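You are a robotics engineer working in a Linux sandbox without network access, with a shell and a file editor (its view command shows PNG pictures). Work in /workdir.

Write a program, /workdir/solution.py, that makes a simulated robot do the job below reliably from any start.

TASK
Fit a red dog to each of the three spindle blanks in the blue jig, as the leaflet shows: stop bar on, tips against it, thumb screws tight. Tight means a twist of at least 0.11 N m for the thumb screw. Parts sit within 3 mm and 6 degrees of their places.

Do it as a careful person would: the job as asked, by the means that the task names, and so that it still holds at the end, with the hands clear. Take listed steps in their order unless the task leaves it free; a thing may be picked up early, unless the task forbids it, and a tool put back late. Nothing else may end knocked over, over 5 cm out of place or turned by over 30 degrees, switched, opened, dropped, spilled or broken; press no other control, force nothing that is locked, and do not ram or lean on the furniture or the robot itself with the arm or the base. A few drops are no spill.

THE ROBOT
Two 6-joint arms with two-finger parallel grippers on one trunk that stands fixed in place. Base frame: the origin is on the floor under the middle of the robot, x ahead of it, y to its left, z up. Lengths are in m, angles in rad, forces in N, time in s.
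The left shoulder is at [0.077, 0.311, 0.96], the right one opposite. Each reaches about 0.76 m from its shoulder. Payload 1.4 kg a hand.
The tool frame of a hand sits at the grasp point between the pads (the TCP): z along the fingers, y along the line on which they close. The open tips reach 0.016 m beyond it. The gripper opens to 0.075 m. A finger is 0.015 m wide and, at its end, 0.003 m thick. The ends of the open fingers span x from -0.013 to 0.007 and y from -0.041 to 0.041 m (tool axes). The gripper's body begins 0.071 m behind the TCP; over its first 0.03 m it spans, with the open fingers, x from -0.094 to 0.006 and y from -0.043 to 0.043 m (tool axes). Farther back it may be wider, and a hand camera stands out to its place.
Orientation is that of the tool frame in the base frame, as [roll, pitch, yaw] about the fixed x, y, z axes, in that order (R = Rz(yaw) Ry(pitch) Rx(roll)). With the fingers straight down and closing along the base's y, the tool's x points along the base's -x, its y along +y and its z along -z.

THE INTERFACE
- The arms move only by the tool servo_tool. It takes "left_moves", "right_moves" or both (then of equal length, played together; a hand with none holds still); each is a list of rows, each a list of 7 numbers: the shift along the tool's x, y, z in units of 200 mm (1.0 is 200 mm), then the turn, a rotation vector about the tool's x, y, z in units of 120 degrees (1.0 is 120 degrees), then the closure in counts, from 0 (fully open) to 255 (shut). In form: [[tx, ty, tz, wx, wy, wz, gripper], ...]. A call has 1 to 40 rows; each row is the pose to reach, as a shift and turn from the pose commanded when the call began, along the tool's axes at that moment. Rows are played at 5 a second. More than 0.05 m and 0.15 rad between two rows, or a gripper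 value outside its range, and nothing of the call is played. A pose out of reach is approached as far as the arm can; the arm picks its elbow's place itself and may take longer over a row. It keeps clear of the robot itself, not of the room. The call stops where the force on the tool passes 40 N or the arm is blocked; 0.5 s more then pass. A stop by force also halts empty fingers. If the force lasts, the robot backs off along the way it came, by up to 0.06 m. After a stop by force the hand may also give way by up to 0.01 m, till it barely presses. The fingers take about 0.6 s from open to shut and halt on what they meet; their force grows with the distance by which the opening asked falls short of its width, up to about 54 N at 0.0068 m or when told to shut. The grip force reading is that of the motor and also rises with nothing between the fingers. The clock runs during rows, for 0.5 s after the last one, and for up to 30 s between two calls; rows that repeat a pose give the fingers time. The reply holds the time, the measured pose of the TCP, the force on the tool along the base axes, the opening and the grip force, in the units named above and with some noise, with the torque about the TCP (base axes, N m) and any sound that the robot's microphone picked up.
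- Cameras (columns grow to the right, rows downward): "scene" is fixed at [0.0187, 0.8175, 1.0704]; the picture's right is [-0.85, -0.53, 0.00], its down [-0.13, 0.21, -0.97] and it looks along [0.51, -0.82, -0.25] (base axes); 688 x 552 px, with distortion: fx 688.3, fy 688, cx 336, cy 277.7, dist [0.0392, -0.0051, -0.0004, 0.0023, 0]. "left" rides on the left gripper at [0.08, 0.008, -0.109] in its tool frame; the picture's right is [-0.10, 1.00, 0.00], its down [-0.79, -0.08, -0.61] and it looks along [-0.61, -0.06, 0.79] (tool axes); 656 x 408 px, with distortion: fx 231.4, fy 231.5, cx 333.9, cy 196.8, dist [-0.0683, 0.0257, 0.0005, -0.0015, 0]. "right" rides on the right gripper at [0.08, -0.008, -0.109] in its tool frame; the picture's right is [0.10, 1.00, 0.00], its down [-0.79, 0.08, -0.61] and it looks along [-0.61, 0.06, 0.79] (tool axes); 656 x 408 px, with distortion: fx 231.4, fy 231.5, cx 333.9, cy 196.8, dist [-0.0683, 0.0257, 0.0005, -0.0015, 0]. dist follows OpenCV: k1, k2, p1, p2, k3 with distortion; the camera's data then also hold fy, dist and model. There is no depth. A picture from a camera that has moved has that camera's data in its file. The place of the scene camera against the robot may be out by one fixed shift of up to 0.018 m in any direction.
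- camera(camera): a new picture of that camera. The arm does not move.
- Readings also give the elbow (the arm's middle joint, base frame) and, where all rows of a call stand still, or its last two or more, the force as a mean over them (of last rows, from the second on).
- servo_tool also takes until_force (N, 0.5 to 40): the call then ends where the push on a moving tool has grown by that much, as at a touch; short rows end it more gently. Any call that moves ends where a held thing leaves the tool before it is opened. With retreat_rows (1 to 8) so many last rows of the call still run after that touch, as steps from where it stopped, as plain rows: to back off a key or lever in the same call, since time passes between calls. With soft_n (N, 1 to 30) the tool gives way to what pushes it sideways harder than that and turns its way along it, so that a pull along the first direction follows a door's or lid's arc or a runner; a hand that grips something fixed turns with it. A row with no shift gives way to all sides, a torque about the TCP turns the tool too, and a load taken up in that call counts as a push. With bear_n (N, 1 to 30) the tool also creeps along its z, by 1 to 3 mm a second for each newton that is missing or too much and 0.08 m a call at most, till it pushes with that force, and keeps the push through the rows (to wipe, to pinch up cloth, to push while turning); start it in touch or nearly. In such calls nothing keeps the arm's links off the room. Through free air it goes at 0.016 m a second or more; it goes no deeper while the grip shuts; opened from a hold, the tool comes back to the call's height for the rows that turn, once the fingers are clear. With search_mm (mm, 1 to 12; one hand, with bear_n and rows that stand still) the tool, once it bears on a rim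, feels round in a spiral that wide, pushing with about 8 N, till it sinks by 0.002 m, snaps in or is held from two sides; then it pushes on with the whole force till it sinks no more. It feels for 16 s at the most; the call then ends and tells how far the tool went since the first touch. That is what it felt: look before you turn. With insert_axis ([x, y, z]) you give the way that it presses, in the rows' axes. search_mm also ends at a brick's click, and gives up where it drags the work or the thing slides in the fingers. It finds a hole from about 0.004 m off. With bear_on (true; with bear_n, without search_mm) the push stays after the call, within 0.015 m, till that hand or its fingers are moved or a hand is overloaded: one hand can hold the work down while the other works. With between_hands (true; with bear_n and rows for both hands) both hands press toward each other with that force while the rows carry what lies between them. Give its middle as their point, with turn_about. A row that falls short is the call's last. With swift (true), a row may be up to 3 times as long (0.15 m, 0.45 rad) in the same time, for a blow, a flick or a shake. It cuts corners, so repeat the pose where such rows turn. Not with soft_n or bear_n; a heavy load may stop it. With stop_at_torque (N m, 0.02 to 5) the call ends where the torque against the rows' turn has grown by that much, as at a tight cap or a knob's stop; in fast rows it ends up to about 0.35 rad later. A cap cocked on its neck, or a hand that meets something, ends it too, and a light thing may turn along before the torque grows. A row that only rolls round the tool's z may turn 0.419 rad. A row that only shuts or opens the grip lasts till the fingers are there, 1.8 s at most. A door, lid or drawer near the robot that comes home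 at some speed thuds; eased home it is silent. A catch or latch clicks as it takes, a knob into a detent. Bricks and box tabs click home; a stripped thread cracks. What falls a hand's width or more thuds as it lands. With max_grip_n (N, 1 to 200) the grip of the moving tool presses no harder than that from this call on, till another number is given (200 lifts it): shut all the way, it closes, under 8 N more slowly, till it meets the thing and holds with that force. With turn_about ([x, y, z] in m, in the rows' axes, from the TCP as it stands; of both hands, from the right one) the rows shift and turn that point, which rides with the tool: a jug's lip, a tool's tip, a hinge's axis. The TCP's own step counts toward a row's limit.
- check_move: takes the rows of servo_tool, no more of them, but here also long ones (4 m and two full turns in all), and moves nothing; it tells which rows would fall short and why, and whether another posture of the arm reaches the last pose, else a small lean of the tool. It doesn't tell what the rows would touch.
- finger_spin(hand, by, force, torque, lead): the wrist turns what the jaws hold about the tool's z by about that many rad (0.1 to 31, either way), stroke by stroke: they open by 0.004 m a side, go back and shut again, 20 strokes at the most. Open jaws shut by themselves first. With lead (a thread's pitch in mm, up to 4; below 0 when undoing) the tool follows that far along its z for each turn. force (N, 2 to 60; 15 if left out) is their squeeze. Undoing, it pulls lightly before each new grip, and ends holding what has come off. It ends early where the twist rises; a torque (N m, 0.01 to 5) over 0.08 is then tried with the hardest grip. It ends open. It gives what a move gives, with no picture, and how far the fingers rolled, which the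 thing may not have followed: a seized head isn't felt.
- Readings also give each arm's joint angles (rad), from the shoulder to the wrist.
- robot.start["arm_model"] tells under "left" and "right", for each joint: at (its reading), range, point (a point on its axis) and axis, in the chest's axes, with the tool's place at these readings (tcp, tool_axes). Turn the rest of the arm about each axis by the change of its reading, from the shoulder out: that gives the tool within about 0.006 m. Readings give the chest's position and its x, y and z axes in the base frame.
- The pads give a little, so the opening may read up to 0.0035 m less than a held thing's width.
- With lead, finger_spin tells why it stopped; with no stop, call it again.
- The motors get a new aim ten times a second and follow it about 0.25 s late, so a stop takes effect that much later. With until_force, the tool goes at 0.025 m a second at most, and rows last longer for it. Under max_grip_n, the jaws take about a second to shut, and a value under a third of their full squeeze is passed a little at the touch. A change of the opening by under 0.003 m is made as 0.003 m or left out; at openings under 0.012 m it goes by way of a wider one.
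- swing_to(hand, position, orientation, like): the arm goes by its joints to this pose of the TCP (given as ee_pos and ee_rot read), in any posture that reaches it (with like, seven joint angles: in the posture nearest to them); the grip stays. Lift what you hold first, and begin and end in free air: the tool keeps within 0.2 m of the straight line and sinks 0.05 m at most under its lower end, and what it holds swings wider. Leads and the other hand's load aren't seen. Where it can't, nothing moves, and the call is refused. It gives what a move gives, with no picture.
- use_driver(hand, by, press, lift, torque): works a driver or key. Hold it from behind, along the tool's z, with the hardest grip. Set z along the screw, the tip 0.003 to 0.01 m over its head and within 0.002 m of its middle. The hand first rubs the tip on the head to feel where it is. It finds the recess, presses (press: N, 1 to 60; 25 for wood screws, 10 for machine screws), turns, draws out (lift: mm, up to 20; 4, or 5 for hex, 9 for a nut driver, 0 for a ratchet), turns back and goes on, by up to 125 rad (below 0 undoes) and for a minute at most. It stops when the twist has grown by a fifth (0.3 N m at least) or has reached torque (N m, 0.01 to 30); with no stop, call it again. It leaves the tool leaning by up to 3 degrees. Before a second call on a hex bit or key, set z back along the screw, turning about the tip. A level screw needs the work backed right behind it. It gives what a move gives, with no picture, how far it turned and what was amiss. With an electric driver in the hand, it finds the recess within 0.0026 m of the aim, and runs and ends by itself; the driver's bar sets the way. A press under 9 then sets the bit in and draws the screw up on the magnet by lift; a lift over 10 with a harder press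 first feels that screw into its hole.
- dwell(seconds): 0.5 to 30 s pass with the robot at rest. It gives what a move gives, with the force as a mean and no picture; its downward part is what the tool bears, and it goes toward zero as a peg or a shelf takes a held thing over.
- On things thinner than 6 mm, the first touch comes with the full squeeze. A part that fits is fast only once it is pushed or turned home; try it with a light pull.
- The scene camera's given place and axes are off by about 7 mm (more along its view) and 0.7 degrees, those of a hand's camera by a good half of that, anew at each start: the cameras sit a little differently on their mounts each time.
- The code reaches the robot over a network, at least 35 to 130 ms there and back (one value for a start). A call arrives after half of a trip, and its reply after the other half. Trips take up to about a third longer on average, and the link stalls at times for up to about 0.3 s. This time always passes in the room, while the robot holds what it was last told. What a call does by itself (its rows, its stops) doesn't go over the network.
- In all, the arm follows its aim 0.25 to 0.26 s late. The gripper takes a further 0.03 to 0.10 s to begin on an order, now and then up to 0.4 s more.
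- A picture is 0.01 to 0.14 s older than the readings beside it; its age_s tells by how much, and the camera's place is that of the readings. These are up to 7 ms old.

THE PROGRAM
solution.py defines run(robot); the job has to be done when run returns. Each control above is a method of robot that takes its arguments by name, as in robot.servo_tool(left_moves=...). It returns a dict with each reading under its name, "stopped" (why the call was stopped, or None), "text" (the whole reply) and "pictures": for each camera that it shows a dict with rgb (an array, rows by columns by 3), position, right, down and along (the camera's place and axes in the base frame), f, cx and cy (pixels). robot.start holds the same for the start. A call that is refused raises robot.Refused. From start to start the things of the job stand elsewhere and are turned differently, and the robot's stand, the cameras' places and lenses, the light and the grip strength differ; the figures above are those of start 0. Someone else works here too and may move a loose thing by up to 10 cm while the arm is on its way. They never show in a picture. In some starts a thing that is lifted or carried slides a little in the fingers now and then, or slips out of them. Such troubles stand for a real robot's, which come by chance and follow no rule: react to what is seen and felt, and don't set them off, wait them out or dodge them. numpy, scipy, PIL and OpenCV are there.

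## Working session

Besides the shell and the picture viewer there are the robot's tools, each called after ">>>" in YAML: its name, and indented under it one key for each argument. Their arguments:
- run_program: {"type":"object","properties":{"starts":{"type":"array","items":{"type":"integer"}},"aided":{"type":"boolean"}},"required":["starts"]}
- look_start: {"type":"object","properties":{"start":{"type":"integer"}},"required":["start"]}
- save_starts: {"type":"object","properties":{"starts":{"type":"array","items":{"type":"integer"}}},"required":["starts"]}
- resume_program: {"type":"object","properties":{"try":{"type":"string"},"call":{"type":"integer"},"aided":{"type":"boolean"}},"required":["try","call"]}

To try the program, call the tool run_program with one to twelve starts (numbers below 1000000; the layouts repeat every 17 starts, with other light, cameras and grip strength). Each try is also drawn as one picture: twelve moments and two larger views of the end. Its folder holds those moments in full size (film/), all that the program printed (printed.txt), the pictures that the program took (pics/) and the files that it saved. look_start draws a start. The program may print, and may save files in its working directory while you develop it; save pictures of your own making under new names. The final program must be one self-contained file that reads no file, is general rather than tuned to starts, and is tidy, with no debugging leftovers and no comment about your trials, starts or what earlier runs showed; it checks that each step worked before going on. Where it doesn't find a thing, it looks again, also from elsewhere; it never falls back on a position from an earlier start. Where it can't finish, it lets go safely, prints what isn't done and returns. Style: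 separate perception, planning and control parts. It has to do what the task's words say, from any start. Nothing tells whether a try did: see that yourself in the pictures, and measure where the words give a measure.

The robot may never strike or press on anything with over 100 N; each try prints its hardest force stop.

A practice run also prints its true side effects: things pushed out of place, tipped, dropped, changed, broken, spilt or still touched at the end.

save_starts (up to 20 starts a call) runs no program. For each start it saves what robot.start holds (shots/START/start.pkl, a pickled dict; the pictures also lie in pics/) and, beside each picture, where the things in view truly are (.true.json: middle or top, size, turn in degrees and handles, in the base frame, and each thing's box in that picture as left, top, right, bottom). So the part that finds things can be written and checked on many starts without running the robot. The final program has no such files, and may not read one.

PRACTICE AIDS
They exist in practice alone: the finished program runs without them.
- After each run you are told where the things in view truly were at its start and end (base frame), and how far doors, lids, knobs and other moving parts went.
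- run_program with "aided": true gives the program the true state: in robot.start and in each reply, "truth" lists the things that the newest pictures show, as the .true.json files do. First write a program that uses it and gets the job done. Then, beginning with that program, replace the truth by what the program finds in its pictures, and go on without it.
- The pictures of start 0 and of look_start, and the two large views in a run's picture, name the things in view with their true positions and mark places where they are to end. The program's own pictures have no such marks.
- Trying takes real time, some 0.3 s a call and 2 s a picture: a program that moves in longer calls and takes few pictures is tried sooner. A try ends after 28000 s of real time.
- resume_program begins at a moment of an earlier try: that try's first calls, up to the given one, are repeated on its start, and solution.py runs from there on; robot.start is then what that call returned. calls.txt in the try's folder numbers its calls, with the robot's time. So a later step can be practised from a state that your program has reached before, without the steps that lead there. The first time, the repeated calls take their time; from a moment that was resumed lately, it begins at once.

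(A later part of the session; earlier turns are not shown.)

```bash
cd /workdir; cat src/60_control.py src/70_cell.py
```

```text
# ======================================================================================
# Control
# ======================================================================================

BACKLASH = np.array([2.0, 1.2, 0.6, 0.4, 1.0, 0.5]) / 1000
JOINT_LAG = np.array([2.0, 12.5, 7.0, 6.5, 5.5, 3.7]) / 1000 + BACKLASH
JOINT_STIFFNESS = np.array([80, 80, 80, 10, 10, 10])
ROW_LIMIT = 40
WEIGHTS = {'bar': 1.3, 'dog': 0.6, 'blank': 0.65, 'screw': 0.35}


class Link:
    """The robot and its newest readings."""

    def __init__(self, robot):
        self.robot, self.reply = robot, robot.start

    def order(self, control, **arguments):
        try:
            self.reply = getattr(self.robot, control)(**arguments)
        except self.robot.Refused as refusal:
            raise Setback('the robot refused: %s' % refusal) from None


class Arm:
    """Moves one arm along true joint angles, making up for its offsets and its friction."""

    def __init__(self, link, side):
        self.link, self.side = link, side
        mount = inv(read_pose(link.reply, side)) @ picture_pose(link.reply['pictures'][side])
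        self.calibration = Calibration(side, mount)
        self.ideal = self.calibration.ideal
        self.senses = np.zeros(6)
        self.aim, self.opening, self.adrift = self.readings, WIDE_OPEN, True
        self.trim = np.eye(4)
        self.load = None

    def reading(self, name):
        return np.asarray(self.link.reply[self.side + '_' + name], float)

    @property
    def chain(self):
        return self.calibration.chain.moved(self.trim)

    @property
    def readings(self):
        """The motors' angles less the backlash, in the senses in which they last turned."""
        return self.ideal.joints(read_pose(self.link.reply, self.side)) - BACKLASH * self.senses

    @property
    def joints(self):
        readings = self.readings
        return readings + self.calibration.errors(readings)

    @property
    def pose(self):
        return self.chain.tool(self.joints)

    @property
    def gap(self):
        return float(self.reading('finger_gap'))

    @property
    def is_empty(self):
        return self.gap < 1.5 * MM

    def held(self):
        """The load, where it is now."""
        return self.load.at(self.pose @ self.load.pose)

    def things(self):
        return arm_things(self.chain, self.joints, self.gap)

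    def readings_at(self, joints):
        return joints - self.calibration.errors(joints - self.chain.offsets)

    def trim_by(self, shot):
        """Takes a registered picture's word for where the hand is."""
        joints = shot.readings + self.calibration.errors(shot.readings)
        self.trim = shot.pose @ inv(self.calibration.chain.tool(joints) @ self.calibration.finger_mount)

    def resume_control(self):
        """Aims the arm at where it is, so that its aim is known again."""
        pose = read_pose(self.link.reply, self.side)
        self.aim, self.adrift = self.ideal.joints(pose), True
        with contextlib.suppress(Setback):
            self.link.order('swing_to', hand=self.side, position=pose[:3, 3].tolist(),
                            orientation=self.reading('ee_rot').tolist())
            self.adrift = bool(self.link.reply['stopped'])

    def play(self, aims, openings=None, **options):
        """Sends joint aims, one to a row; tells whether all were played without a stop."""
        steps, last = [], self.aim
        for aim, opening in zip(aims, np.broadcast_to(openings if openings is not None
                                                      else self.opening, len(aims))):
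            steps += [(joints, opening) for joints in resample(self.ideal, [last, aim], 0.046, 0.138)[1:]]
            last = aim
        for first in range(0, len(steps), ROW_LIMIT):
            back, rows = inv(self.ideal.tool(self.aim)), []
            for self.aim, self.opening in steps[first:first + ROW_LIMIT]:
                step = back @ self.ideal.tool(self.aim)
                spin = Rotation.from_matrix(step[:3, :3]).as_rotvec() / (120 * DEG)
                rows.append([*(step[:3, 3] / 0.2).tolist(), *spin.tolist(),
                             round(255 * (1 - float(self.opening) / WIDE_OPEN))])
            self.link.order('servo_tool', **{self.side + '_moves': rows}, **options)
            if self.link.reply['stopped'] or 'out of reach' in self.link.reply['text']:
                self.resume_control()
                return False
        return True

    def force_lead(self, joints, force=0.0, lever=np.zeros(3)):
        """How far the aim must lead the soft joints to bear the load and push at a lever's end."""
        force = np.ones(3) * force
        wrench = np.concatenate([np.cross(lever, force), force], -1)
        wrench[..., 5] += WEIGHTS[self.load.kind] if self.load else 0.0
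        return (self.chain.jacobian(joints) @ wrench[..., None])[..., 0] / JOINT_STIFFNESS

    def leading(self, path, force):
        """Aims that lead the joints along a path, which begins where they are, against friction."""
        wanted = self.readings_at(path)
        pushes = self.force_lead(path, force)
        lead, anchor, aims = np.clip(self.aim - wanted[0] - pushes[0], -JOINT_LAG, JOINT_LAG), wanted[0], []
        for joints, push in zip(wanted[1:], pushes[1:]):
            moving = np.abs(joints - anchor) > 0.0005
            self.senses = np.where(moving, np.sign(joints - anchor), self.senses)
            lead = np.where(moving, self.senses * JOINT_LAG, lead)
            anchor = np.where(moving, joints, anchor)
            aims.append(anchor + lead + push)
        return aims

    def obey(self, aims, **options):
        if not self.play(aims, **options):
            raise Setback('the %s arm was stopped' % self.side)
        if self.load and self.is_empty:
            raise Setback('the %s has slipped out of the hand' % self.load.kind)

    def follow(self, *legs, stride=0.035, force=0.0):
        """Goes through lists of joint waypoints, and comes to rest after each."""
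        if self.adrift:
            self.resume_control()
        path = [self.joints]
        for waypoints in legs:
            path += [*resample(self.chain, [path[-1], *waypoints], stride, min(12 * stride, 0.12))[1:]]
            path += path[-1:]
        self.obey(self.leading(np.array(path), force))

    def joints_for(self, poses):
        joints = self.chain.joints(poses)
        if self.chain.room(np.atleast_2d(joints)).min() < -0.1:
            raise Setback('out of the %s arm\'s reach' % self.side)
        return joints

    def glide(self, *poses, stride=0.006, force=0.0):
        """Goes from tool pose to tool pose in straight lines, pushing with a force."""
        self.follow(*(self.joints_for(straight(start, end)[1:])
                      for start, end in zip((self.pose, *poses), poses)), stride=stride, force=force)

    def settle(self, pose):
        """Goes to a tool pose in free air, and again while friction leaves the hand off it."""
        for _ in range(6):
            self.glide(pose)
            self.relax()
            if norm((self.pose - pose)[:3, 3]) < 1.5 * MM:
                return

    def relax(self):
        """Stops pushing."""
        self.play([self.readings + self.force_lead(self.joints)] * 2)

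    def push(self, forces, point):
        """Pushes from where the hand is with each of some forces in turn, at a point."""
        bearing = self.force_lead(self.joints)
        leads = self.force_lead(self.joints, np.array(forces), point - self.pose[:3, 3]) - bearing
        aims = self.readings + bearing + leads + JOINT_LAG * np.tanh(leads / JOINT_LAG)
        self.senses = np.where(np.abs(leads[-1]) > JOINT_LAG, np.sign(leads[-1]), self.senses)
        self.obey(aims)

    def picture(self, bystanders=()):
        picture = self.link.robot.camera(camera=self.side)['pictures'][self.side]
        readings = self.ideal.joints(picture_pose(picture) @ inv(self.calibration.given_mount))
        shot = Shot(picture, self.side, readings - BACKLASH * self.senses, self.gap, list(bystanders))
        self.calibration.place(shot)
        shot.pose = self.trim @ shot.pose
        return shot

    def set_opening(self, opening, force=None):
        rows = 3 + int(abs(opening - self.gap) / 0.025)
        self.play([self.aim] * rows, opening, **({'max_grip_n': force} if force else {}))
# ======================================================================================
# The work cell: both arms among the things
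# ======================================================================================

def patch(middle, half=0.08, height=0.05):
    """Points spread over a square above the table."""
    return grid(*[np.linspace(-half, half, 5)] * 2, [TABLE_TOP + height]) + np.r_[middle[:2], 0]


class Cell:
    """Moves the arms clear of everything, and keeps the scene up to date with their cameras."""

    def __init__(self, robot):
        link = Link(robot)
        self.arms = [Arm(link, side) for side in SIDES]
        self.scene = Scene()
        self.unseen = [Thing('unknown', np.eye(4))]

    def other(self, arm):
        return self.arms[arm is self.arms[0]]

    def mover(self, arm, extra=()):
        other = self.other(arm)
        shunned = other.things() + list(extra) + ([other.held()] if other.load else [])
        return Mover(arm.chain, arm.gap, self.scene.things + self.unseen + [FURNITURE], shunned, arm.load)

    def travel(self, arm, joints):
        route = self.mover(arm).route(arm.joints, joints)
        arm.follow(route[1:])

    def park(self, arm):
        arm.trim = np.eye(4)
        if np.abs(arm.joints - rest_joints(arm.chain)).max() > 0.15:
            self.travel(arm, rest_joints(arm.chain))

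    def shoot(self, arm):
        return arm.picture(self.other(arm).things())

    def point_camera(self, arm, probes, reach, eyes=(), keep_off=()):
        """Turns a camera on some points, from a side unlike those of some other eyes."""
        arm.trim = np.eye(4)
        for joints in viewpoints(self.mover(arm, keep_off), arm.calibration.mount, arm.joints,
                                 probes, reach, eyes):
            try:
                route = self.mover(arm).route(arm.joints, joints)
            except Setback:
                continue
            arm.follow(route[1:])
            arm.play([arm.aim])
            return
        raise Setback('no viewpoint for the %s camera' % arm.side)

    def look(self, arm, probes, reach, earlier=()):
        self.point_camera(arm, probes, reach, [shot.eye for shot in earlier])
        return self.shoot(arm)

    def wanted(self):
        held = [arm.load.kind for arm in self.arms if arm.load]
        return {name: kind.count - held.count(name) for name, kind in PARTS.items()}

    def take_in(self, arm, shot):
        """Looks for the fittings not yet found, and calibrates the cameras on those in view."""
        own = arm.calibration
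        own.place(shot)
        for names in (('jig',), BOARDS):
            if names == ('jig',) or len(own.sightings) > 2:
                self.scene.find_fittings(names, shot)
            for fitting in self.scene.all(*names):
                sighting = self.scene.sight(shot, fitting, 0.012 if len(own.sightings) > 3 else 0.06)
                if sighting:
                    own.sightings.append(sighting)
                    calibrate([each.calibration for each in self.arms])
                    own.place(shot)

    def survey_with(self, arm):
        """Calibrates one arm and its camera while it looks over its side of the table."""
        side, shots = np.array([1, arm.chain.sign]), []

        def look_at(middle, half, reach, earlier=()):
            shots.append(self.look(arm, patch(middle, half), reach, earlier))
            return shots[-1]

        for opening, spot in ((0.02, (0.5, 0.1)), (0.045, (0.55, 0.0)), (WIDE_OPEN, (0.5, 0.25))):
            arm.set_opening(opening)
            look_at(spot * side, 0.08, (0.3, 0.4), shots)
        arm.calibration.fit_mount(shots)
        for shot in list(shots):
            self.take_in(arm, shot)
        for spot in ((0.5, -0.15), (0.45, 0.0), (0.62, 0.15), (0.4, 0.3)):
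            if not self.scene.one('jig'):
                self.take_in(arm, look_at(spot * side, 0.08, (0.25, 0.4), shots))
        if not self.scene.one('jig'):
            raise Setback('the jig was not found')
        for _ in range(3):
            self.take_in(arm, look_at(self.scene.one('jig').middle, 0.06, (0.2, 0.3), shots[3:]))
        for spot in ((0.62, 0.25), (0.42, 0.38), (0.36, 0.12)):
            self.take_in(arm, look_at(spot * side, 0.08, (0.22, 0.35)))
        for spot in ((0.5, 0.2), (0.5, 0.35), (0.55, 0.1), (0.4, 0.25)):
            if not self.scene.one(BOARDS[arm.side == 'right']):
                self.take_in(arm, look_at(spot * side, 0.08, (0.22, 0.35), shots[6:]))
        self.park(arm)
        return shots

    def survey(self):
        shots = [shot for arm in self.arms for shot in self.survey_with(arm)]
        for shot in shots:
            self.arms[SIDES.index(shot.side)].calibration.place(shot)
        self.scene.find_leaflet(shots)
        self.scene.update(shots, self.wanted())
        self.scene.things.sort(key=lambda thing: thing.middle[2])
        if self.scene.one('leaflet'):
            self.unseen = []
```

```bash
cd /workdir; cat src/75_handling.py src/80_fitting.py
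```

```text
# ======================================================================================
# Handling: taking parts up, carrying them and setting them down
# ======================================================================================

INSPECTED = stiffness(1.5 * DEG, 1.2 * MM)
HELD = stiffness(2 * DEG, 2 * MM)
IN_JAWS = stiffness(np.array([3, 12, 3]) * DEG, np.array([2.5, 0.6, 2.5]) * MM)
LIFT = {'bar': 0.035, 'dog': 0.05, 'blank': 0.03, 'screw': 0.035}
HARDEST_GRIP = 200
SEARCH_SPOTS = grid((0.3, 0.46, 0.62), np.arange(-0.45, 0.46, 0.18))


def probes_on(part):
    points = part.shape.points
    return carry(part.pose, points[::len(points) // 40])


class Handler(Cell):
    """Moves parts about the cell."""

    def __init__(self, robot):
        super().__init__(robot)
        self.last_seen = np.array([0.45, 0.2])
        self.random = np.random.default_rng(0)

    def look_twice(self, probes, reach):
        """Two pictures of some points, from different sides, by the nearer arm."""
        arm = min(self.arms, key=lambda arm: norm(arm.chain.base[:3, 3] - probes.mean(0)))
        self.park(self.other(arm))
        arm.set_opening(0.06)
        first = self.look(arm, probes, reach)
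        return [first, self.look(arm, probes, reach, [first])]

    def search(self, kind):
        """Looks over the table, outward from where a part was last seen, until none is missing."""
        spots = SEARCH_SPOTS + self.random.uniform(-0.03, 0.03, SEARCH_SPOTS.shape)
        for spot in [self.last_seen, *spots[np.argsort(norm(spots - self.last_seen, axis=1))]]:
            if len(self.scene.all(kind)) >= PARTS[kind].count:
                return
            self.scene.note('search', kind, spot)
            with contextlib.suppress(Setback):
                self.scene.update(self.look_twice(patch(spot, 0.07, 0.02), (0.18, 0.3)), self.wanted())

    def inspect(self, part):
        """Looks closely at a loose part; gives it as it lies now."""
        self.last_seen, kind = part.middle[:2], part.kind
        shots = self.look_twice(probes_on(part), (0.13, 0.25))
        self.scene.register(shots)
        self.scene.things.remove(part)
        part = self.scene.adopt(kind, self.scene.recognise(kind, part.pose[:3, 3], shots, [part.pose]))
        self.scene.update(shots, self.wanted())
        if part not in self.scene.things:
            raise Setback('the %s is not where it was' % kind)
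        return part

    def take(self, arm, part, transfer):
        """Grips a part, steering by the hand's camera, and lifts it."""
        self.park(self.other(arm))
        approach, up = inv(part.pose) @ transfer.tool, way_out(transfer.tool)
        arm.trim = np.eye(4)
        self.travel(arm, arm.joints_for(shift(HOVER * up) @ transfer.tool))
        arm.set_opening(transfer.opening)
        for height in (0.4 * HOVER, 0):
            shot = self.shoot(arm)
            self.scene.locate(shot)
            if self.scene.shows(shot, part) and not self.scene.track([shot], part, INSPECTED):
                raise Setback('the %s is not where it was' % part.kind)
            arm.trim_by(shot)
            (arm.glide if height else arm.settle)(shift(height * up) @ part.pose @ approach)
        self.scene.note('approach', twist_between(part.pose @ approach, arm.pose))
        arm.set_opening(0, HARDEST_GRIP)
        self.scene.note('gap', arm.gap, transfer.width, twist_between(part.pose @ approach, arm.pose))
        if arm.is_empty or not -5.5 * MM < arm.gap - transfer.width < 2.5 * MM:
            arm.set_opening(max(transfer.opening, arm.gap + SIDE_ROOM))
            raise Setback('the jaws did not meet the %s as planned' % part.kind)
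        self.scene.things.remove(part)
        arm.load = part.at(shift((inv(arm.pose) @ part.pose @ approach)[:3, 3] * [1, 0, 1]) @ inv(transfer.grip))
        self.lift(arm)

    def lift(self, arm):
        """Lifts the load clear and sees how it is held; a blank is first drawn out of its dog."""
        part = arm.held()
        for dog in self.scene.all('dog') if part.kind == 'blank' else ():
            *aside, along = carry(inv(part.pose), dog.pose[:3, 3])
            draw = along + (BLANK_LENGTH / 2 + 12) * MM
            if norm(aside) < 5 * MM and 0 < draw < 0.04:
                arm.glide(shift(draw * part.pose[:3, 2]) @ arm.pose, stride=0.003)
        arm.glide(shift(LIFT[part.kind] * Z) @ arm.pose)
        self.check_hold(arm)

    def check_hold(self, arm):
        """Sees how the load lies in the jaws."""
        shot = self.shoot(arm)
        shot.pose, shot.bystanders = arm.calibration.finger_mount, []
        near = np.arange(-6, 7, 1.5) * MM
        turns = turn(Y, np.arange(-24, 25, 6) * DEG)
        guesses = try_poses([shot], arm.load.kind, turns @ arm.load.pose, grid(near, [0], near), [], 1)
        fits = [align([shot], [arm.load.at(pose)], [IN_JAWS], shot_weights=[FIXED])
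                for pose in [arm.load.pose] + best_few(guesses, 3, 0.003, 8 * DEG)]
        fit = max(fits, key=lambda fit: fit.match[0] * fit.support[0] / (fit.support[0] + 20)
                  - 15 * norm((fit.poses[1] - arm.load.pose)[:3, 3]))
        self.scene.note('hold', [(f.match[0].round(2), f.support[0]) for f in fits], twist_between(arm.load.pose, fit.poses[1]))
        arm.load.pose = fit.poses[1]

    def way_in(self, arm, place):
        """The poses along which the arm can bring its load to a place, if it can."""
        hold = Grips(inv(arm.load.pose)[None], np.array([arm.gap]), np.zeros(1))
        return Deliveries(arm.chain, place, hold, self.scene.things + [FURNITURE], True).best(0)

    def bring(self, arm, way):
        """Carries the load to the start of its way in."""
        self.park(self.other(arm))
        arm.trim = np.eye(4)
        self.travel(arm, arm.joints_for(way[0] @ inv(arm.load.pose)))

    def watch(self, arm, way):
        """Has the other camera watch the load on its way in, if it can."""
        helper, tools = self.other(arm), way @ inv(arm.load.pose)
        keep_off = [thing for tool in (tools[-1], shift(HOVER * Z) @ tools[0])
                    for thing in arm_things(arm.chain, arm.chain.joints(tool), arm.gap)]
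        helper.set_opening(0.06)
        with contextlib.suppress(Setback):
            self.point_camera(helper, probes_on(arm.load.at(way[1])), (0.12, 0.36),
                              [(tools[1] @ arm.calibration.mount)[:3, 3]], keep_off)

    def both_shots(self, arm):
        """Pictures of both cameras, the arm's own first, placed by the jig."""
        shots = [self.shoot(arm), self.shoot(self.other(arm))]
        for shot in shots:
            self.scene.locate(shot, [arm.held()] if arm.load else [])
        return shots

    def observe(self, arm, pressing=False):
        """Measures the load against the jig; unless the hand is bent by pressing, steers by that."""
        shots, trim = self.both_shots(arm), arm.trim
        arm.trim_by(shots[0])
        shots[1].bystanders, part = arm.things(), arm.held()
        slipped = arm.pose @ turn(Y, np.arange(-20, 21, 4) * DEG) @ arm.load.pose
        if not self.scene.track(shots, part, HELD, slipped):
            raise Setback('the %s is not in the hand as expected' % part.kind)
        if pressing:
            arm.trim = trim
        else:
            arm.load.pose = inv(arm.pose) @ part.pose
        return part.pose

    def move_load(self, arm, *poses, stride=0.004, force=0.0):
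        arm.glide(*(pose @ inv(arm.load.pose) for pose in poses), stride=stride, force=force)

    def let_go(self, arm):
        """Opens the jaws a little and draws them off the part; gives the part."""
        part = arm.held()
        self.scene.things.append(part)
        self.last_seen, arm.load = part.middle[:2], None
        arm.set_opening(arm.gap + SIDE_ROOM + MM)
        arm.glide(shift(HOVER * way_out(arm.pose)) @ arm.pose)
        return part

    def set_aside(self, arm, places=()):
        """Lays the load on the table, at the first of some places that the hold allows or anyhow."""
        anyhow = upright_releases(arm.chain, arm.load, self.scene.things)
        for place in itertools.chain(places, anyhow):
            way = self.way_in(arm, place)
            if way is not None:
                self.bring(arm, way)
                tool = way[-1] @ inv(arm.load.pose)
                sunk = TABLE_TOP - skin_of(hand_things(tool, arm.gap))[:, 2].min()
                arm.glide(shift(max(sunk, 0) * Z) @ tool, stride=0.004, force=-Z)
                arm.relax()
                self.let_go(arm).pose = way[-1]
                return
        raise Setback('the %s cannot be laid down' % arm.load.kind)

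    def withdraw(self, arm):
        """Gets a hand out from among the things, and takes stock of what it holds."""
        arm.resume_control()
        if arm.load and arm.is_empty:
            self.last_seen, arm.load = arm.pose[:2, 3], None
        if arm.gap < 0.03 and not arm.load and arm.reading('grip_force') > 5:
            arm.set_opening(arm.gap + SIDE_ROOM)
        for _ in range(3):
            if distances(carry(arm.pose, self.mover(arm).points), self.scene.things + [FURNITURE],
                         HOVER).min() > 0.015:
                break
            if arm.load:
                self.lift(arm)
            else:
                arm.glide(shift(HOVER * way_out(arm.pose)) @ arm.pose)
        if arm.load:
            self.check_hold(arm)
# ======================================================================================
# Fitting: the parts into the jig
# ======================================================================================

LEAN = 7 * DEG
DOG_TIP = -DOG_TAIL * MM * Z
IN_THREAD = stiffness(1 * DEG, np.array([0.4, 0.4, 2]) * MM)
LIGHT_GRIP, FIRM_GRIP = 8, 27
SEATED_TWIST, TIGHT_TWIST = 0.06, 0.16


def raised(pose, height):
    return shift(height * MM * Z) @ pose


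class Fitter(Handler):
    """Seats held parts. Each seat method begins at the start of a way in, with the other camera
    on it, and ends ready to let go."""

    def seat_bar(self, arm, way):
        """Lowers the bar over the chamfered pins."""
        entry, bias = raised(way[-1], PIN_TOP - PIN_BLOCK_TOP), np.zeros(3)
        for _ in range(5):
            self.move_load(arm, raised(entry, 18), shift(bias) @ raised(entry, 10))
            self.observe(arm)
            self.move_load(arm, shift(bias) @ raised(entry, -4), stride=0.003)
            arm.push([1.5 * sway - 3 * Z for sway in (0 * X, X, Y, -X, -Y, X, Y, -X, -Y, 0 * X)], entry[:3, 3])
            miss = self.observe(arm, pressing=True)[:3, 3] - entry[:3, 3]
            self.scene.note('bar miss', miss * 1e3)
            if miss[2] < -3.5 * MM:
                self.move_load(arm, raised(way[-1], -1), force=-2 * Z)
                arm.relax()
                return
            arm.relax()
            bias[:2] -= 0.3 * miss[:2]
        raise Setback('the bar does not go on the pins')

    def feel_in(self, arm, entry, tip, directions, short, snug):
        """Lands a tip leaning, short of a hole, and drags it on until its low edge has dropped in.

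        entry is the part's pose with the tip in the hole's mouth.
        """
        mouth = carry(entry, tip)
        for direction in directions:
            leaning = shift(-short * direction) @ swivel(entry, mouth, LEAN * np.cross(Z, direction))
            self.move_load(arm, raised(leaning, 20), raised(leaning, 11))
            self.observe(arm)
            self.move_load(arm, raised(leaning, -1.5), stride=0.003)
            arm.push([drag * direction - 2 * Z for drag in (0, 1, 1.5, 2, 2.5, 3, 3.5, 3.5)],
                     carry(arm.held().pose, tip))
            miss = carry(self.observe(arm, pressing=True), tip) - mouth
            self.scene.note('tip miss', miss * 1e3, direction, list(arm.joints.round(2)))
            depth, aside = -miss[2], norm(miss[:2])
            if depth > 0.8 * MM and aside < (6 * MM if depth > 3 * MM else snug + 0.4 * depth):
                return
            arm.relax()
        raise Setback('the %s does not find its hole' % arm.load.kind)

    def seat_dog(self, arm, way):
        entry = raised(way[-1], SLOT_TOP - BORE_HEIGHT + DOG_TAIL)
        corners = unit(grid((-1, 1), (-1, 1), [0])) @ self.scene.one('jig').pose[:3, :3].T
        inward = sorted(corners, key=lambda corner: corner @ (entry - arm.chain.base)[:3, 3])
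        self.feel_in(arm, entry, DOG_TIP, inward[:2] * 2, 3 * MM, 1.3 * MM)
        self.move_load(arm, raised(entry, -5), raised(way[-1], -1), stride=0.003, force=-2.5 * Z)
        self.scene.note('dog down', twist_between(way[-1], arm.held().pose), arm.reading('force'))
        arm.relax()

    def seat_blank(self, arm, way):
        """Lays the blank in its notches and slides it through the dog."""
        laid, ahead = way[-2], -way[-1][:3, 2]
        self.move_load(arm, raised(laid, 20), raised(laid, 11))
        self.observe(arm)
        self.move_load(arm, raised(laid, -1), stride=0.003, force=-Z)
        self.move_load(arm, way[-1], stride=0.002, force=2 * ahead - 2 * Z)
        for push in (3, 4, 5, 5):
            self.scene.note('slid', twist_between(way[-1], arm.held().pose), arm.reading('force'))
            if (arm.held().pose - way[-1])[:3, 3] @ ahead > -5 * MM:
                arm.relax()
                return
            arm.push([push * ahead - Z] * 3, arm.pose[:3, 3])
        raise Setback('the blank does not slide through the dog')

    def push_home(self, blank, slot):
        """Pushes a blank by its collar until the tip is against the bar."""
        home = blank_pose(self.scene.one('jig'), slot, 0)
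        obstacles = self.scene.others(blank) + [FURNITURE]
        arm, path, cost = min(((arm, *plan_push(arm.calibration.chain, home, obstacles))
                               for arm in self.arms), key=lambda plan: plan[2])
        self.scene.note('push', arm.side, cost)
        if path is None:
            raise Setback('there is no way to push the blank')
        hover, behind, touch = path
        for overtravel in (10, 16, 22):
            self.park(self.other(arm))
            arm.set_opening(0, LIGHT_GRIP)
            arm.trim = np.eye(4)
            self.travel(arm, arm.joints_for(hover))
            shot = self.shoot(arm)
            self.scene.locate(shot)
            arm.trim_by(shot)
            arm.glide(behind)
            arm.glide(shift(-overtravel * MM * home[:3, 2]) @ touch, stride=0.003)
            self.scene.note('pushed', twist_between(touch, arm.pose), arm.reading('force'))
            arm.glide(behind, hover)
            shots = self.look_twice(probes_on(blank.at(home)), (0.13, 0.25))
            short = self.scene.gauge_along(shots, blank, home, np.arange(-2, 20, 0.25) * MM)
            self.scene.note('short', short)
            if short < 1.6 * MM:
                blank.pose = home
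                return
        raise Setback('the blank does not come up to the bar')

    def seat_screw(self, arm, way):
        """Stands the screw in the mouth of the threaded hole."""
        entry = raised(way[-1], SCREW_START)
        inward = unit((arm.chain.base - entry)[:3, 3] * [1, 1, 0])
        directions = turn(Z, np.array([0, 0, 40, -40, 0]) * DEG)[:, :3, :3] @ inward
        self.feel_in(arm, entry, SCREW_TIP * MM * Z, directions, 1.5 * MM, 0.9 * MM)
        self.move_load(arm, raised(entry, -3), way[-1], stride=0.003, force=-2.5 * Z)
        arm.relax()

    def gauge(self, arm, screw, dog):
        """How deep a screw stands in its dog, in mm; the hand steers by the same picture."""
        shot = self.shoot(arm)
        self.scene.locate(shot)
        arm.trim_by(shot)
        if not self.scene.track([shot], screw, IN_THREAD):
            raise Setback('the screw is not seen in its dog')
        depth = screw_depth(dog, screw.pose)
        screw.pose = screw_pose(dog, depth)
        return depth

    def stroke(self, arm, path, grip, limit=np.inf):
        """Turns a screw along a path, or until two readings of the twist pass a limit, and goes
        back open. Gives the twist."""
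        arm.set_opening(0, grip)
        twists, done = [], 1
        for leg in np.array_split(path[1:], max(len(path) // 4, 2) if limit < np.inf else 1):
            arm.follow(leg, force=-1.5 * Z)
            twists, done = twists[-1:] + [arm.reading('moment')[2]], done + len(leg)
            if len(twists) == 2 and min(twists) > limit:
                break
        self.scene.note('stroke', grip, done, arm.gap, twists, arm.reading('force'))
        arm.relax()
        arm.set_opening(TURNING_GAP)
        arm.follow(path[:done][::-1])
        return min(twists)

    def tighten(self, screw, dog):
        """Runs a screw in with a light grip, which slips at the seat, then tightens it with a firm one."""
        screw.pose = screw_pose(dog, screw_depth(dog, screw.pose))
        obstacles = self.scene.others(screw) + [FURNITURE]
        arm, grips, merit = max(((arm, *plan_strokes(arm.calibration.chain, dog, obstacles))
                                 for arm in self.arms), key=lambda plan: plan[2])
        self.scene.note('strokes', arm.side, merit, len(grips))
        if not merit:
            raise Setback('there is no way to turn the screw')
        self.park(self.other(arm))
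        arm.set_opening(TURNING_GAP)
        arm.trim = np.eye(4)
        self.travel(arm, arm.joints_for(raised(screw.pose @ grips[0], 28)))
        for height in (12, 0):
            depth = self.gauge(arm, screw, dog)
            arm.glide(raised(screw.pose @ grips[0], height))
        depths, twists, firm = [depth], [0.0], False
        for _ in range(45):
            path, running = arm.joints_for(screw.pose @ grips), np.median(twists)
            if firm:
                twist = self.stroke(arm, path, FIRM_GRIP, running + TIGHT_TWIST)
            else:
                twist = self.stroke(arm, path, LIGHT_GRIP)
                twists.append(twist)
            depths.append(self.gauge(arm, screw, dog))
            self.scene.note('depth', depths[-1])
            near_seat = depths[-1] > SCREW_END - 1.5
            if firm and near_seat and twist > running + TIGHT_TWIST:
                arm.glide(shift(HOVER * way_out(arm.pose)) @ arm.pose)
                return
            stalled = len(depths) > 3 and depths[-1] < depths[-4] + 0.3
            firm = stalled or (near_seat and (firm or twist > running + SEATED_TWIST))
        raise Setback('the screw does not come tight')
```

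```bash
cd /workdir; cat src/90_job.py; cat build.py dev/hooks.py dev/x_all.py dev/dv.py
```

```text
# ======================================================================================
# The job
# ======================================================================================

ATTEMPTS = 12


class Job(Fitter):
    """Works through the steps of the leaflet, and starts a step over after a setback."""

    def __init__(self, robot):
        super().__init__(robot)
        self.done, self.setbacks = 0, 0
        self.dogs, self.tried = {}, []

    def lying_in(self, place):
        return [part for part in self.scene.loose(place.kind)
                if norm((part.pose - place.pose)[:3, 3]) < 0.025]

    def choose(self, place):
        """The part that was last seen or handled; another one after many setbacks."""
        self.search(place.kind)
        parts = self.lying_in(place) or self.scene.loose(place.kind)
        if not parts:
            raise Setback('no %s was found' % place.kind)
        return parts[-1 - self.setbacks // 3 % len(parts)]

    def staging(self, arm, place, planned):
        """Places at which to lay the load down for a better grip, a planned one first."""
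        yield from planned
        chains, obstacles = [each.calibration.chain for each in self.arms], self.scene.things + [FURNITURE]
        deliveries = [Deliveries(chain, place, GRIPS[place.kind], obstacles) for chain in chains]
        for _, aside in staging_places(chains, arm.held(), deliveries, obstacles):
            yield aside

    def put(self, place, seat):
        """Gets a part into a place, by way of the table if it needs another grip; gives the part."""
        for _ in range(5):
            arm, planned = next((arm for arm in self.arms if arm.load), None), []
            if arm is None:
                part = self.inspect(self.choose(place))
                if place.holds(part):
                    return part
                k, transfer = plan_transfer([each.calibration.chain for each in self.arms], part, place,
                                            self.scene.others(part) + [FURNITURE], self.tried)
                arm, planned = self.arms[k], [] if transfer.place is place else [transfer.place]
                self.scene.note('plan', arm.side, transfer.cost, transfer.place is place, pstr(transfer.grip), list(arm.chain.joints(transfer.tool).round(2)))
                self.tried.append(transfer.tool)
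                self.take(arm, part, transfer)
            way = self.way_in(arm, place)
            if way is None:
                self.scene.note('aside')
                self.set_aside(arm, self.staging(arm, place, planned))
                continue
            self.bring(arm, way)
            self.watch(arm, way)
            seat(arm, way)
            part = self.let_go(arm)
            seen = self.scene.track(self.both_shots(arm), part, HELD, [place.home(part.pose)])
            self.scene.note('confirm', place.kind, seen, twist_between(place.home(part.pose), part.pose))
            if seen and place.holds(part):
                return part
        raise Setback('the %s does not get into its place' % place.kind)

    def fit_bar(self):
        place = bar_place(self.scene.one('jig'))
        bar = self.put(place, self.seat_bar)
        bar.pose, bar.seated = place.home(bar.pose), True

    def fit_dog(self, slot):
        place = dog_place(self.scene.one('jig'), slot)
        dog = self.dogs[slot] = self.put(place, self.seat_dog)
        dog.pose, dog.seated = place.home(dog.pose), True

    def fit_blank(self, slot):
        blank = self.put(blank_place(self.scene.one('jig'), slot), self.seat_blank)
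        self.push_home(blank, slot)
        blank.seated = True

    def fit_screw(self, slot):
        screw = self.put(screw_place(self.dogs[slot]), self.seat_screw)
        self.tighten(screw, self.dogs[slot])
        screw.seated = True

    def steps(self):
        """The name of each step, its method and that method's arguments."""
        steps = [('finding the things', self.survey), ('stop bar', self.fit_bar)]
        for part, method in (('dog', self.fit_dog), ('blank', self.fit_blank), ('thumb screw', self.fit_screw)):
            steps += [(name + ' ' + part, method, slot) for name, slot in zip(('far', 'middle', 'near'), SLOT_X)]
        return steps

    def recover(self):
        """Gets both hands clear after a setback, an empty one first."""
        for arm in sorted(self.arms, key=lambda arm: arm.load is not None):
            with contextlib.suppress(Setback):
                self.withdraw(arm)
                if not arm.load:
                    self.park(arm)

    def work(self):
        """Does the steps in their order; gives the names of those that are not done."""
        steps = self.steps()
        while self.done < len(steps) and self.setbacks < ATTEMPTS:
            name, method, *arguments = steps[self.done]
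            try:
                method(*arguments)
                self.done, self.setbacks, self.tried = self.done + 1, 0, []
                checkpoint(self, name.replace(' ', '_'))
            except Setback as setback:
                print('%s: %s' % (name, setback))
                self.setbacks += 1
                checkpoint(self, 'setback')
                self.recover()
        return [name for name, *_ in steps[self.done:]]

    def stand_back(self):
        """Lays down whatever is still held and takes both hands clear."""
        for arm in sorted(self.arms, key=lambda arm: arm.load is None) * 2:
            try:
                if arm.load:
                    self.set_aside(arm)
                self.park(arm)
            except Setback:
                self.recover()


def run(robot):
    job = Job(robot)
    undone = job.work()
    job.stand_back()
    print('Not done: ' + ', '.join(undone) if undone else 'All three dogs are fitted and tight.')
"""dev: concatenates src/*.py; `build.py NAME` appends dev/NAME.py and the dev hooks"""
import glob, sys, os
os.chdir('/workdir')
def source():
    return '\n\n\n'.join(open(f).read().strip('\n') for f in sorted(glob.glob('src/[0-9]*.py')))+'\n'
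if __name__=='__main__':
    text=source(); open('dev/lib.py','w').write(text)
    if len(sys.argv)>1:
        if sys.argv[1]!='final':
            text+='\n\n'+open('dev/hooks.py').read()+'\n\n'+open('dev/%s.py'%sys.argv[1]).read()
        open('solution.py','w').write(text)
    print(len(text.splitlines()),'lines')
# ---------------- dev hooks ----------------
import pickle, time, sys, os, traceback
np.set_printoptions(precision=2, suppress=True, linewidth=170)
import builtins, re, warnings
warnings.filterwarnings('ignore', 'Gimbal')
NOTES = []
def print(*a, **k):
    if 'TAP' not in globals() or 'file' in k: return builtins.print(*a, **k)
    line = ' '.join(str(x) for x in a); NOTES.append(line)
    with open('notes.txt', 'a') as f: f.write(line + '\n')
def digest(L):
    out = []
    for l in L:
        if l.startswith('checkpoint') and 'setback' not in l: w = l.split(); out.append('%s@%s' % (w[2].replace('_thumb', '').replace('finding_the_things', 'survey').replace('far_', 'f').replace('middle_', 'm').replace('near_', 'n'), w[1]))
        elif l.startswith('checkpoint'): out[-1] += '@' + l.split()[1] + '\n'
        elif re.match(r'#\d+ (aside|search)', l): out.append(l.split()[1])
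        elif re.match(r'#\d+ (tip|bar) miss', l): out.append('.')
        elif re.match(r'#\d+ short', l): out.append('s%.1f' % (float(l.split()[2]) * 1e3))
        elif re.match(r'#\d+ stroke 27', l): out.append('T' + re.search(r'\((.*?)\)', l).group(1).replace(' ', '/'))
        elif l.strip() and not l.startswith(('#', 'resumed')): out.append('!!' + l.strip().replace('hand out of reach, approached as far as the arm can', 'short')[:150])
    return ' '.join(out).replace('. .', '..').replace('. .', '..')
def _getstate(s):
    d = {**s.__dict__, 'cache': {}}
    if 'pic' in d: d['rgb'] = None; d['covered'] = np.packbits(d['covered'])
    return d
PICS = {}
def _setstate(s, d):
    s.__dict__.update(d)
    if d['rgb'] is None:
        import glob
        folder, k = s.pic
        if folder not in PICS: PICS[folder] = sorted((f for f in glob.glob(folder + '/pics/*.png') if not os.path.basename(f).startswith('000')), key=lambda f: int(os.path.basename(f).split('_')[0]))
        s.rgb = cv2.imread(PICS[folder][k])[..., ::-1].copy(); s.covered = np.unpackbits(s.covered).reshape(s.rgb.shape[:2]) > 0
Shot.__getstate__ = _getstate; Shot.__setstate__ = _setstate
class Tap:
    """logs calls"""
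    def __init__(s, robot):
        s._r = robot; s.shots = []; s.start = robot.start; s.Refused = robot.Refused; s.n = 0; s.log = []; s.truth = robot.start.get('truth'); s.t0 = time.time(); s.clock = robot.start.get('clock', 0)
    def __getattr__(s, name):
        if name.startswith('_'): raise AttributeError(name)
        f = getattr(s._r, name)
        def g(**kw):
            try: r = f(**kw)
            except s.Refused as e:
                print('REFUSED', name, e); raise
            s.n += 1; s.clock = r.get('clock', s.clock)
            if r.get('truth'): s.truth = r['truth']
            odd = [l for l in r.get('text', '').split('\n') if l.strip() and name != 'camera' and not l.startswith(('left_', 'right_', 'clock', 'chest')) and 'joints allow a turn' not in l]
            if odd or r.get('stopped'): print('   [#%d %s: %s]' % (s.n, name, ' | '.join(odd)[:300] or r['stopped']))
            s.log.append((s.n, name, kw, {k: v for k, v in r.items() if k not in ('pictures', 'text')}))
            return r
        return g
import copyreg
class _P(pickle.Pickler):
    def persistent_id(s, o):
        if isinstance(o, Tap): return 'robot'
class _U(pickle.Unpickler):
    robot = None
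    def persistent_load(s, pid): return s.robot
    def find_class(s, m, n): return globals()[n] if n in globals() and not m.startswith(('numpy', 'scipy', 'builtins')) else super().find_class(m, n)
import types
_mod = sys.modules.setdefault('job_state', types.ModuleType('job_state'))
for _c in [v for v in list(globals().values()) if isinstance(v, type) and v.__module__ == globals().get('__name__', 'builtins')]:
    try: _c.__module__ = 'job_state'; setattr(_mod, _c.__name__, _c)
    except Exception: pass
def dump(o, f):
    with open(f, 'wb') as h: _P(h).dump(o)
def undump(f, robot=None):
    with open(f, 'rb') as h:
        u = _U(h); u.robot = robot; return u.load()
def pstr(T):
    return '%s rpy %s' % ((T[:3, 3] * 1000).round(1), np.degrees(Rotation.from_matrix(T[:3, :3]).as_euler('xyz')).round(1))
def tstr(t): return 'rot %s mm %s' % (np.degrees(t[:3]).round(2), (t[3:] * 1000).round(2))
def draw(shot, things, k=2, box=None, gamma=.8, dots=True):
    from PIL import Image, ImageDraw
    box = box or (0, 0, shot.rgb.shape[1], shot.rgb.shape[0])
    im = Image.fromarray((255 * (shot.rgb / 255.) ** gamma).astype('uint8')).crop(box); im = im.resize((int(im.width * k), int(im.height * k)), Image.BICUBIC); d = ImageDraw.Draw(im)
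    for t in things:
        if hasattr(t.shape, 'points') and dots:
            for u in (outline(shot, shot.pose, t, [o for o in things if o is not t] + shot.bystanders)[1] - box[:2] + .5) * k - .5:
                d.ellipse([u[0] - .6, u[1] - .6, u[0] + .6, u[1] + .6], fill=(255, 0, 255))
    return im
def tile(ims, out, cols=2):
    from PIL import Image
    w = max(i.width for i in ims); h = max(i.height for i in ims); W = Image.new('RGB', (w * cols, h * ((len(ims) + cols - 1) // cols)))
    for i, im in enumerate(ims): W.paste(im, ((i % cols) * w, (i // cols) * h))
    W.save(out)
def around(shot, p, half=60):
    u = shot.pixels(np.asarray(p)); x = int(np.clip(u[0], half, 656 - half)); y = int(np.clip(u[1], half, 408 - half)); return (x - half, y - half, x + half, y + half)

RESUME = '/workdir/dev/resume.txt'
def begin(robot, make):
    """dev: wraps the robot, loads a checkpoint when resuming"""
    tap = Tap(robot); global TAP; TAP = tap
    if robot.start.get('clock', 0) > 1:
        f = open(RESUME).read().strip(); job = undump(f, tap); job.__class__ = make; job.arms[0].link.reply = robot.start; tap.n = int(f.split('ck_')[1].split('.')[0].split('_')[0]); print('resumed', f, 'clock', tap.clock)
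    else: job = make(tap)
    return tap, job
def checkpoint(job, tag=''):
    dump(job, 'ck_%d_%s.pkl' % (TAP.n, tag)); print('checkpoint', TAP.n, tag, 'clock', TAP.clock, 'cpu %.0f' % time.process_time(), flush=True)
_shoot = Cell.shoot
def _tapped(s, arm):
    sh = _shoot(s, arm); sh.truth = TAP.truth; sh.n = TAP.n; sh.pic = (os.getcwd(), len(TAP.shots)); TAP.shots.append(None); return sh
Cell.shoot = _tapped

def _fmt(x):
    if isinstance(x, np.ndarray) and x.shape == (6,) and np.abs(x[3:]).max() < 0.2: return tstr(x)
    if isinstance(x, (float, np.floating)): return '%.4g' % x
    if isinstance(x, (list, tuple)): return '(' + ' '.join(_fmt(y) for y in x) + ')'
    return str(x)
QUIET = {'sight', 'fitting', 'leaflet'}
def _note(s, *a):
    if a[0] not in QUIET and 'TAP' in globals(): print('#%d' % TAP.n, *[_fmt(x) for x in a], flush=True)
Scene.note = _note
_track = Scene.track
def _tracked(s, shots, part, *a, **k):
    if 'TAP' in globals(): dump((s, shots, part, a, k), 'tr_%03d.pkl' % TAP.n)
    ok = _track(s, shots, part, *a, **k)
    if 'TAP' in globals() and DRAW:
        tile([draw(sh, s.others(part) + [part], 3, around(sh, part.middle, 90)) for sh in shots], 'tr_%03d.jpg' % TAP.n, len(shots))
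    return ok
DRAW = True
Scene.track = _tracked
def injig(cell, pose):
    return inv(cell.scene.one('jig').pose) @ pose

def _dumping(cls, name):
    f = getattr(cls, name)
    def g(s, *a, **k):
        if 'TAP' in globals(): dump((s, a, k), '%s_%03d_%d.pkl' % (name, TAP.n, next(_COUNT)))
        return f(s, *a, **k)
    setattr(cls, name, g)
_COUNT = itertools.count()
for _n in DUMPED if 'DUMPED' in globals() else ('recognise',): _dumping(Scene, _n)

_follow = Arm.follow
def _followed(s, *legs, **k):
    q0 = s.joints
    _follow(s, *legs, **k)
    if 'TAP' in globals():
        end = np.array(legs[-1][-1]); prev = np.array(legs[-2][-1]) if len(legs) > 1 else np.array(legs[-1][-2]) if len(legs[-1]) > 1 and k.get('stride', 1) > .02 else q0
        with open('moves.txt', 'a') as f: print(TAP.n, int(s.side == 'right'), k.get('stride', .035), norm(k.get('force', 0)), WEIGHTS[s.load.kind] if s.load else 0, *end, *(s.joints - end), *(end - prev), *s.senses, *twist_between(s.chain.tool(end), s.pose)[3:], file=f)
Arm.follow = _followed
def run(robot):
    tap, job = begin(robot, Job); QUIET.update(('locate', 'track')); crash = ''
    try:
        if 'RECOVER' in globals() or job.setbacks: job.recover()
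        undone = job.work(); job.stand_back(); checkpoint(job, 'end')
    except Exception: crash = traceback.format_exc(); checkpoint(job, 'fail'); undone = ['crash']
    builtins.print(digest(NOTES)[-1500:], crash[-900:])
    builtins.print('SUMMARY', 'not done: %s' % undone[:1] if undone else 'all done', 'clock', tap.clock, 'cpu %.0f' % time.process_time(), 'MB', __import__('resource').getrusage(0).ru_maxrss // 1024)
import subprocess, os; os.environ.get("NOBUILD") or subprocess.run(["python3","/workdir/build.py"],stdout=subprocess.DEVNULL)
exec(compile(open('/workdir/dev/lib.py').read(),'/workdir/dev/lib.py','exec'))
exec(compile(open('/workdir/dev/hooks.py').read(),'/workdir/dev/hooks.py','exec'))
exec(compile(open('/workdir/dev/off.py').read(),'/workdir/dev/off.py','exec'))
```

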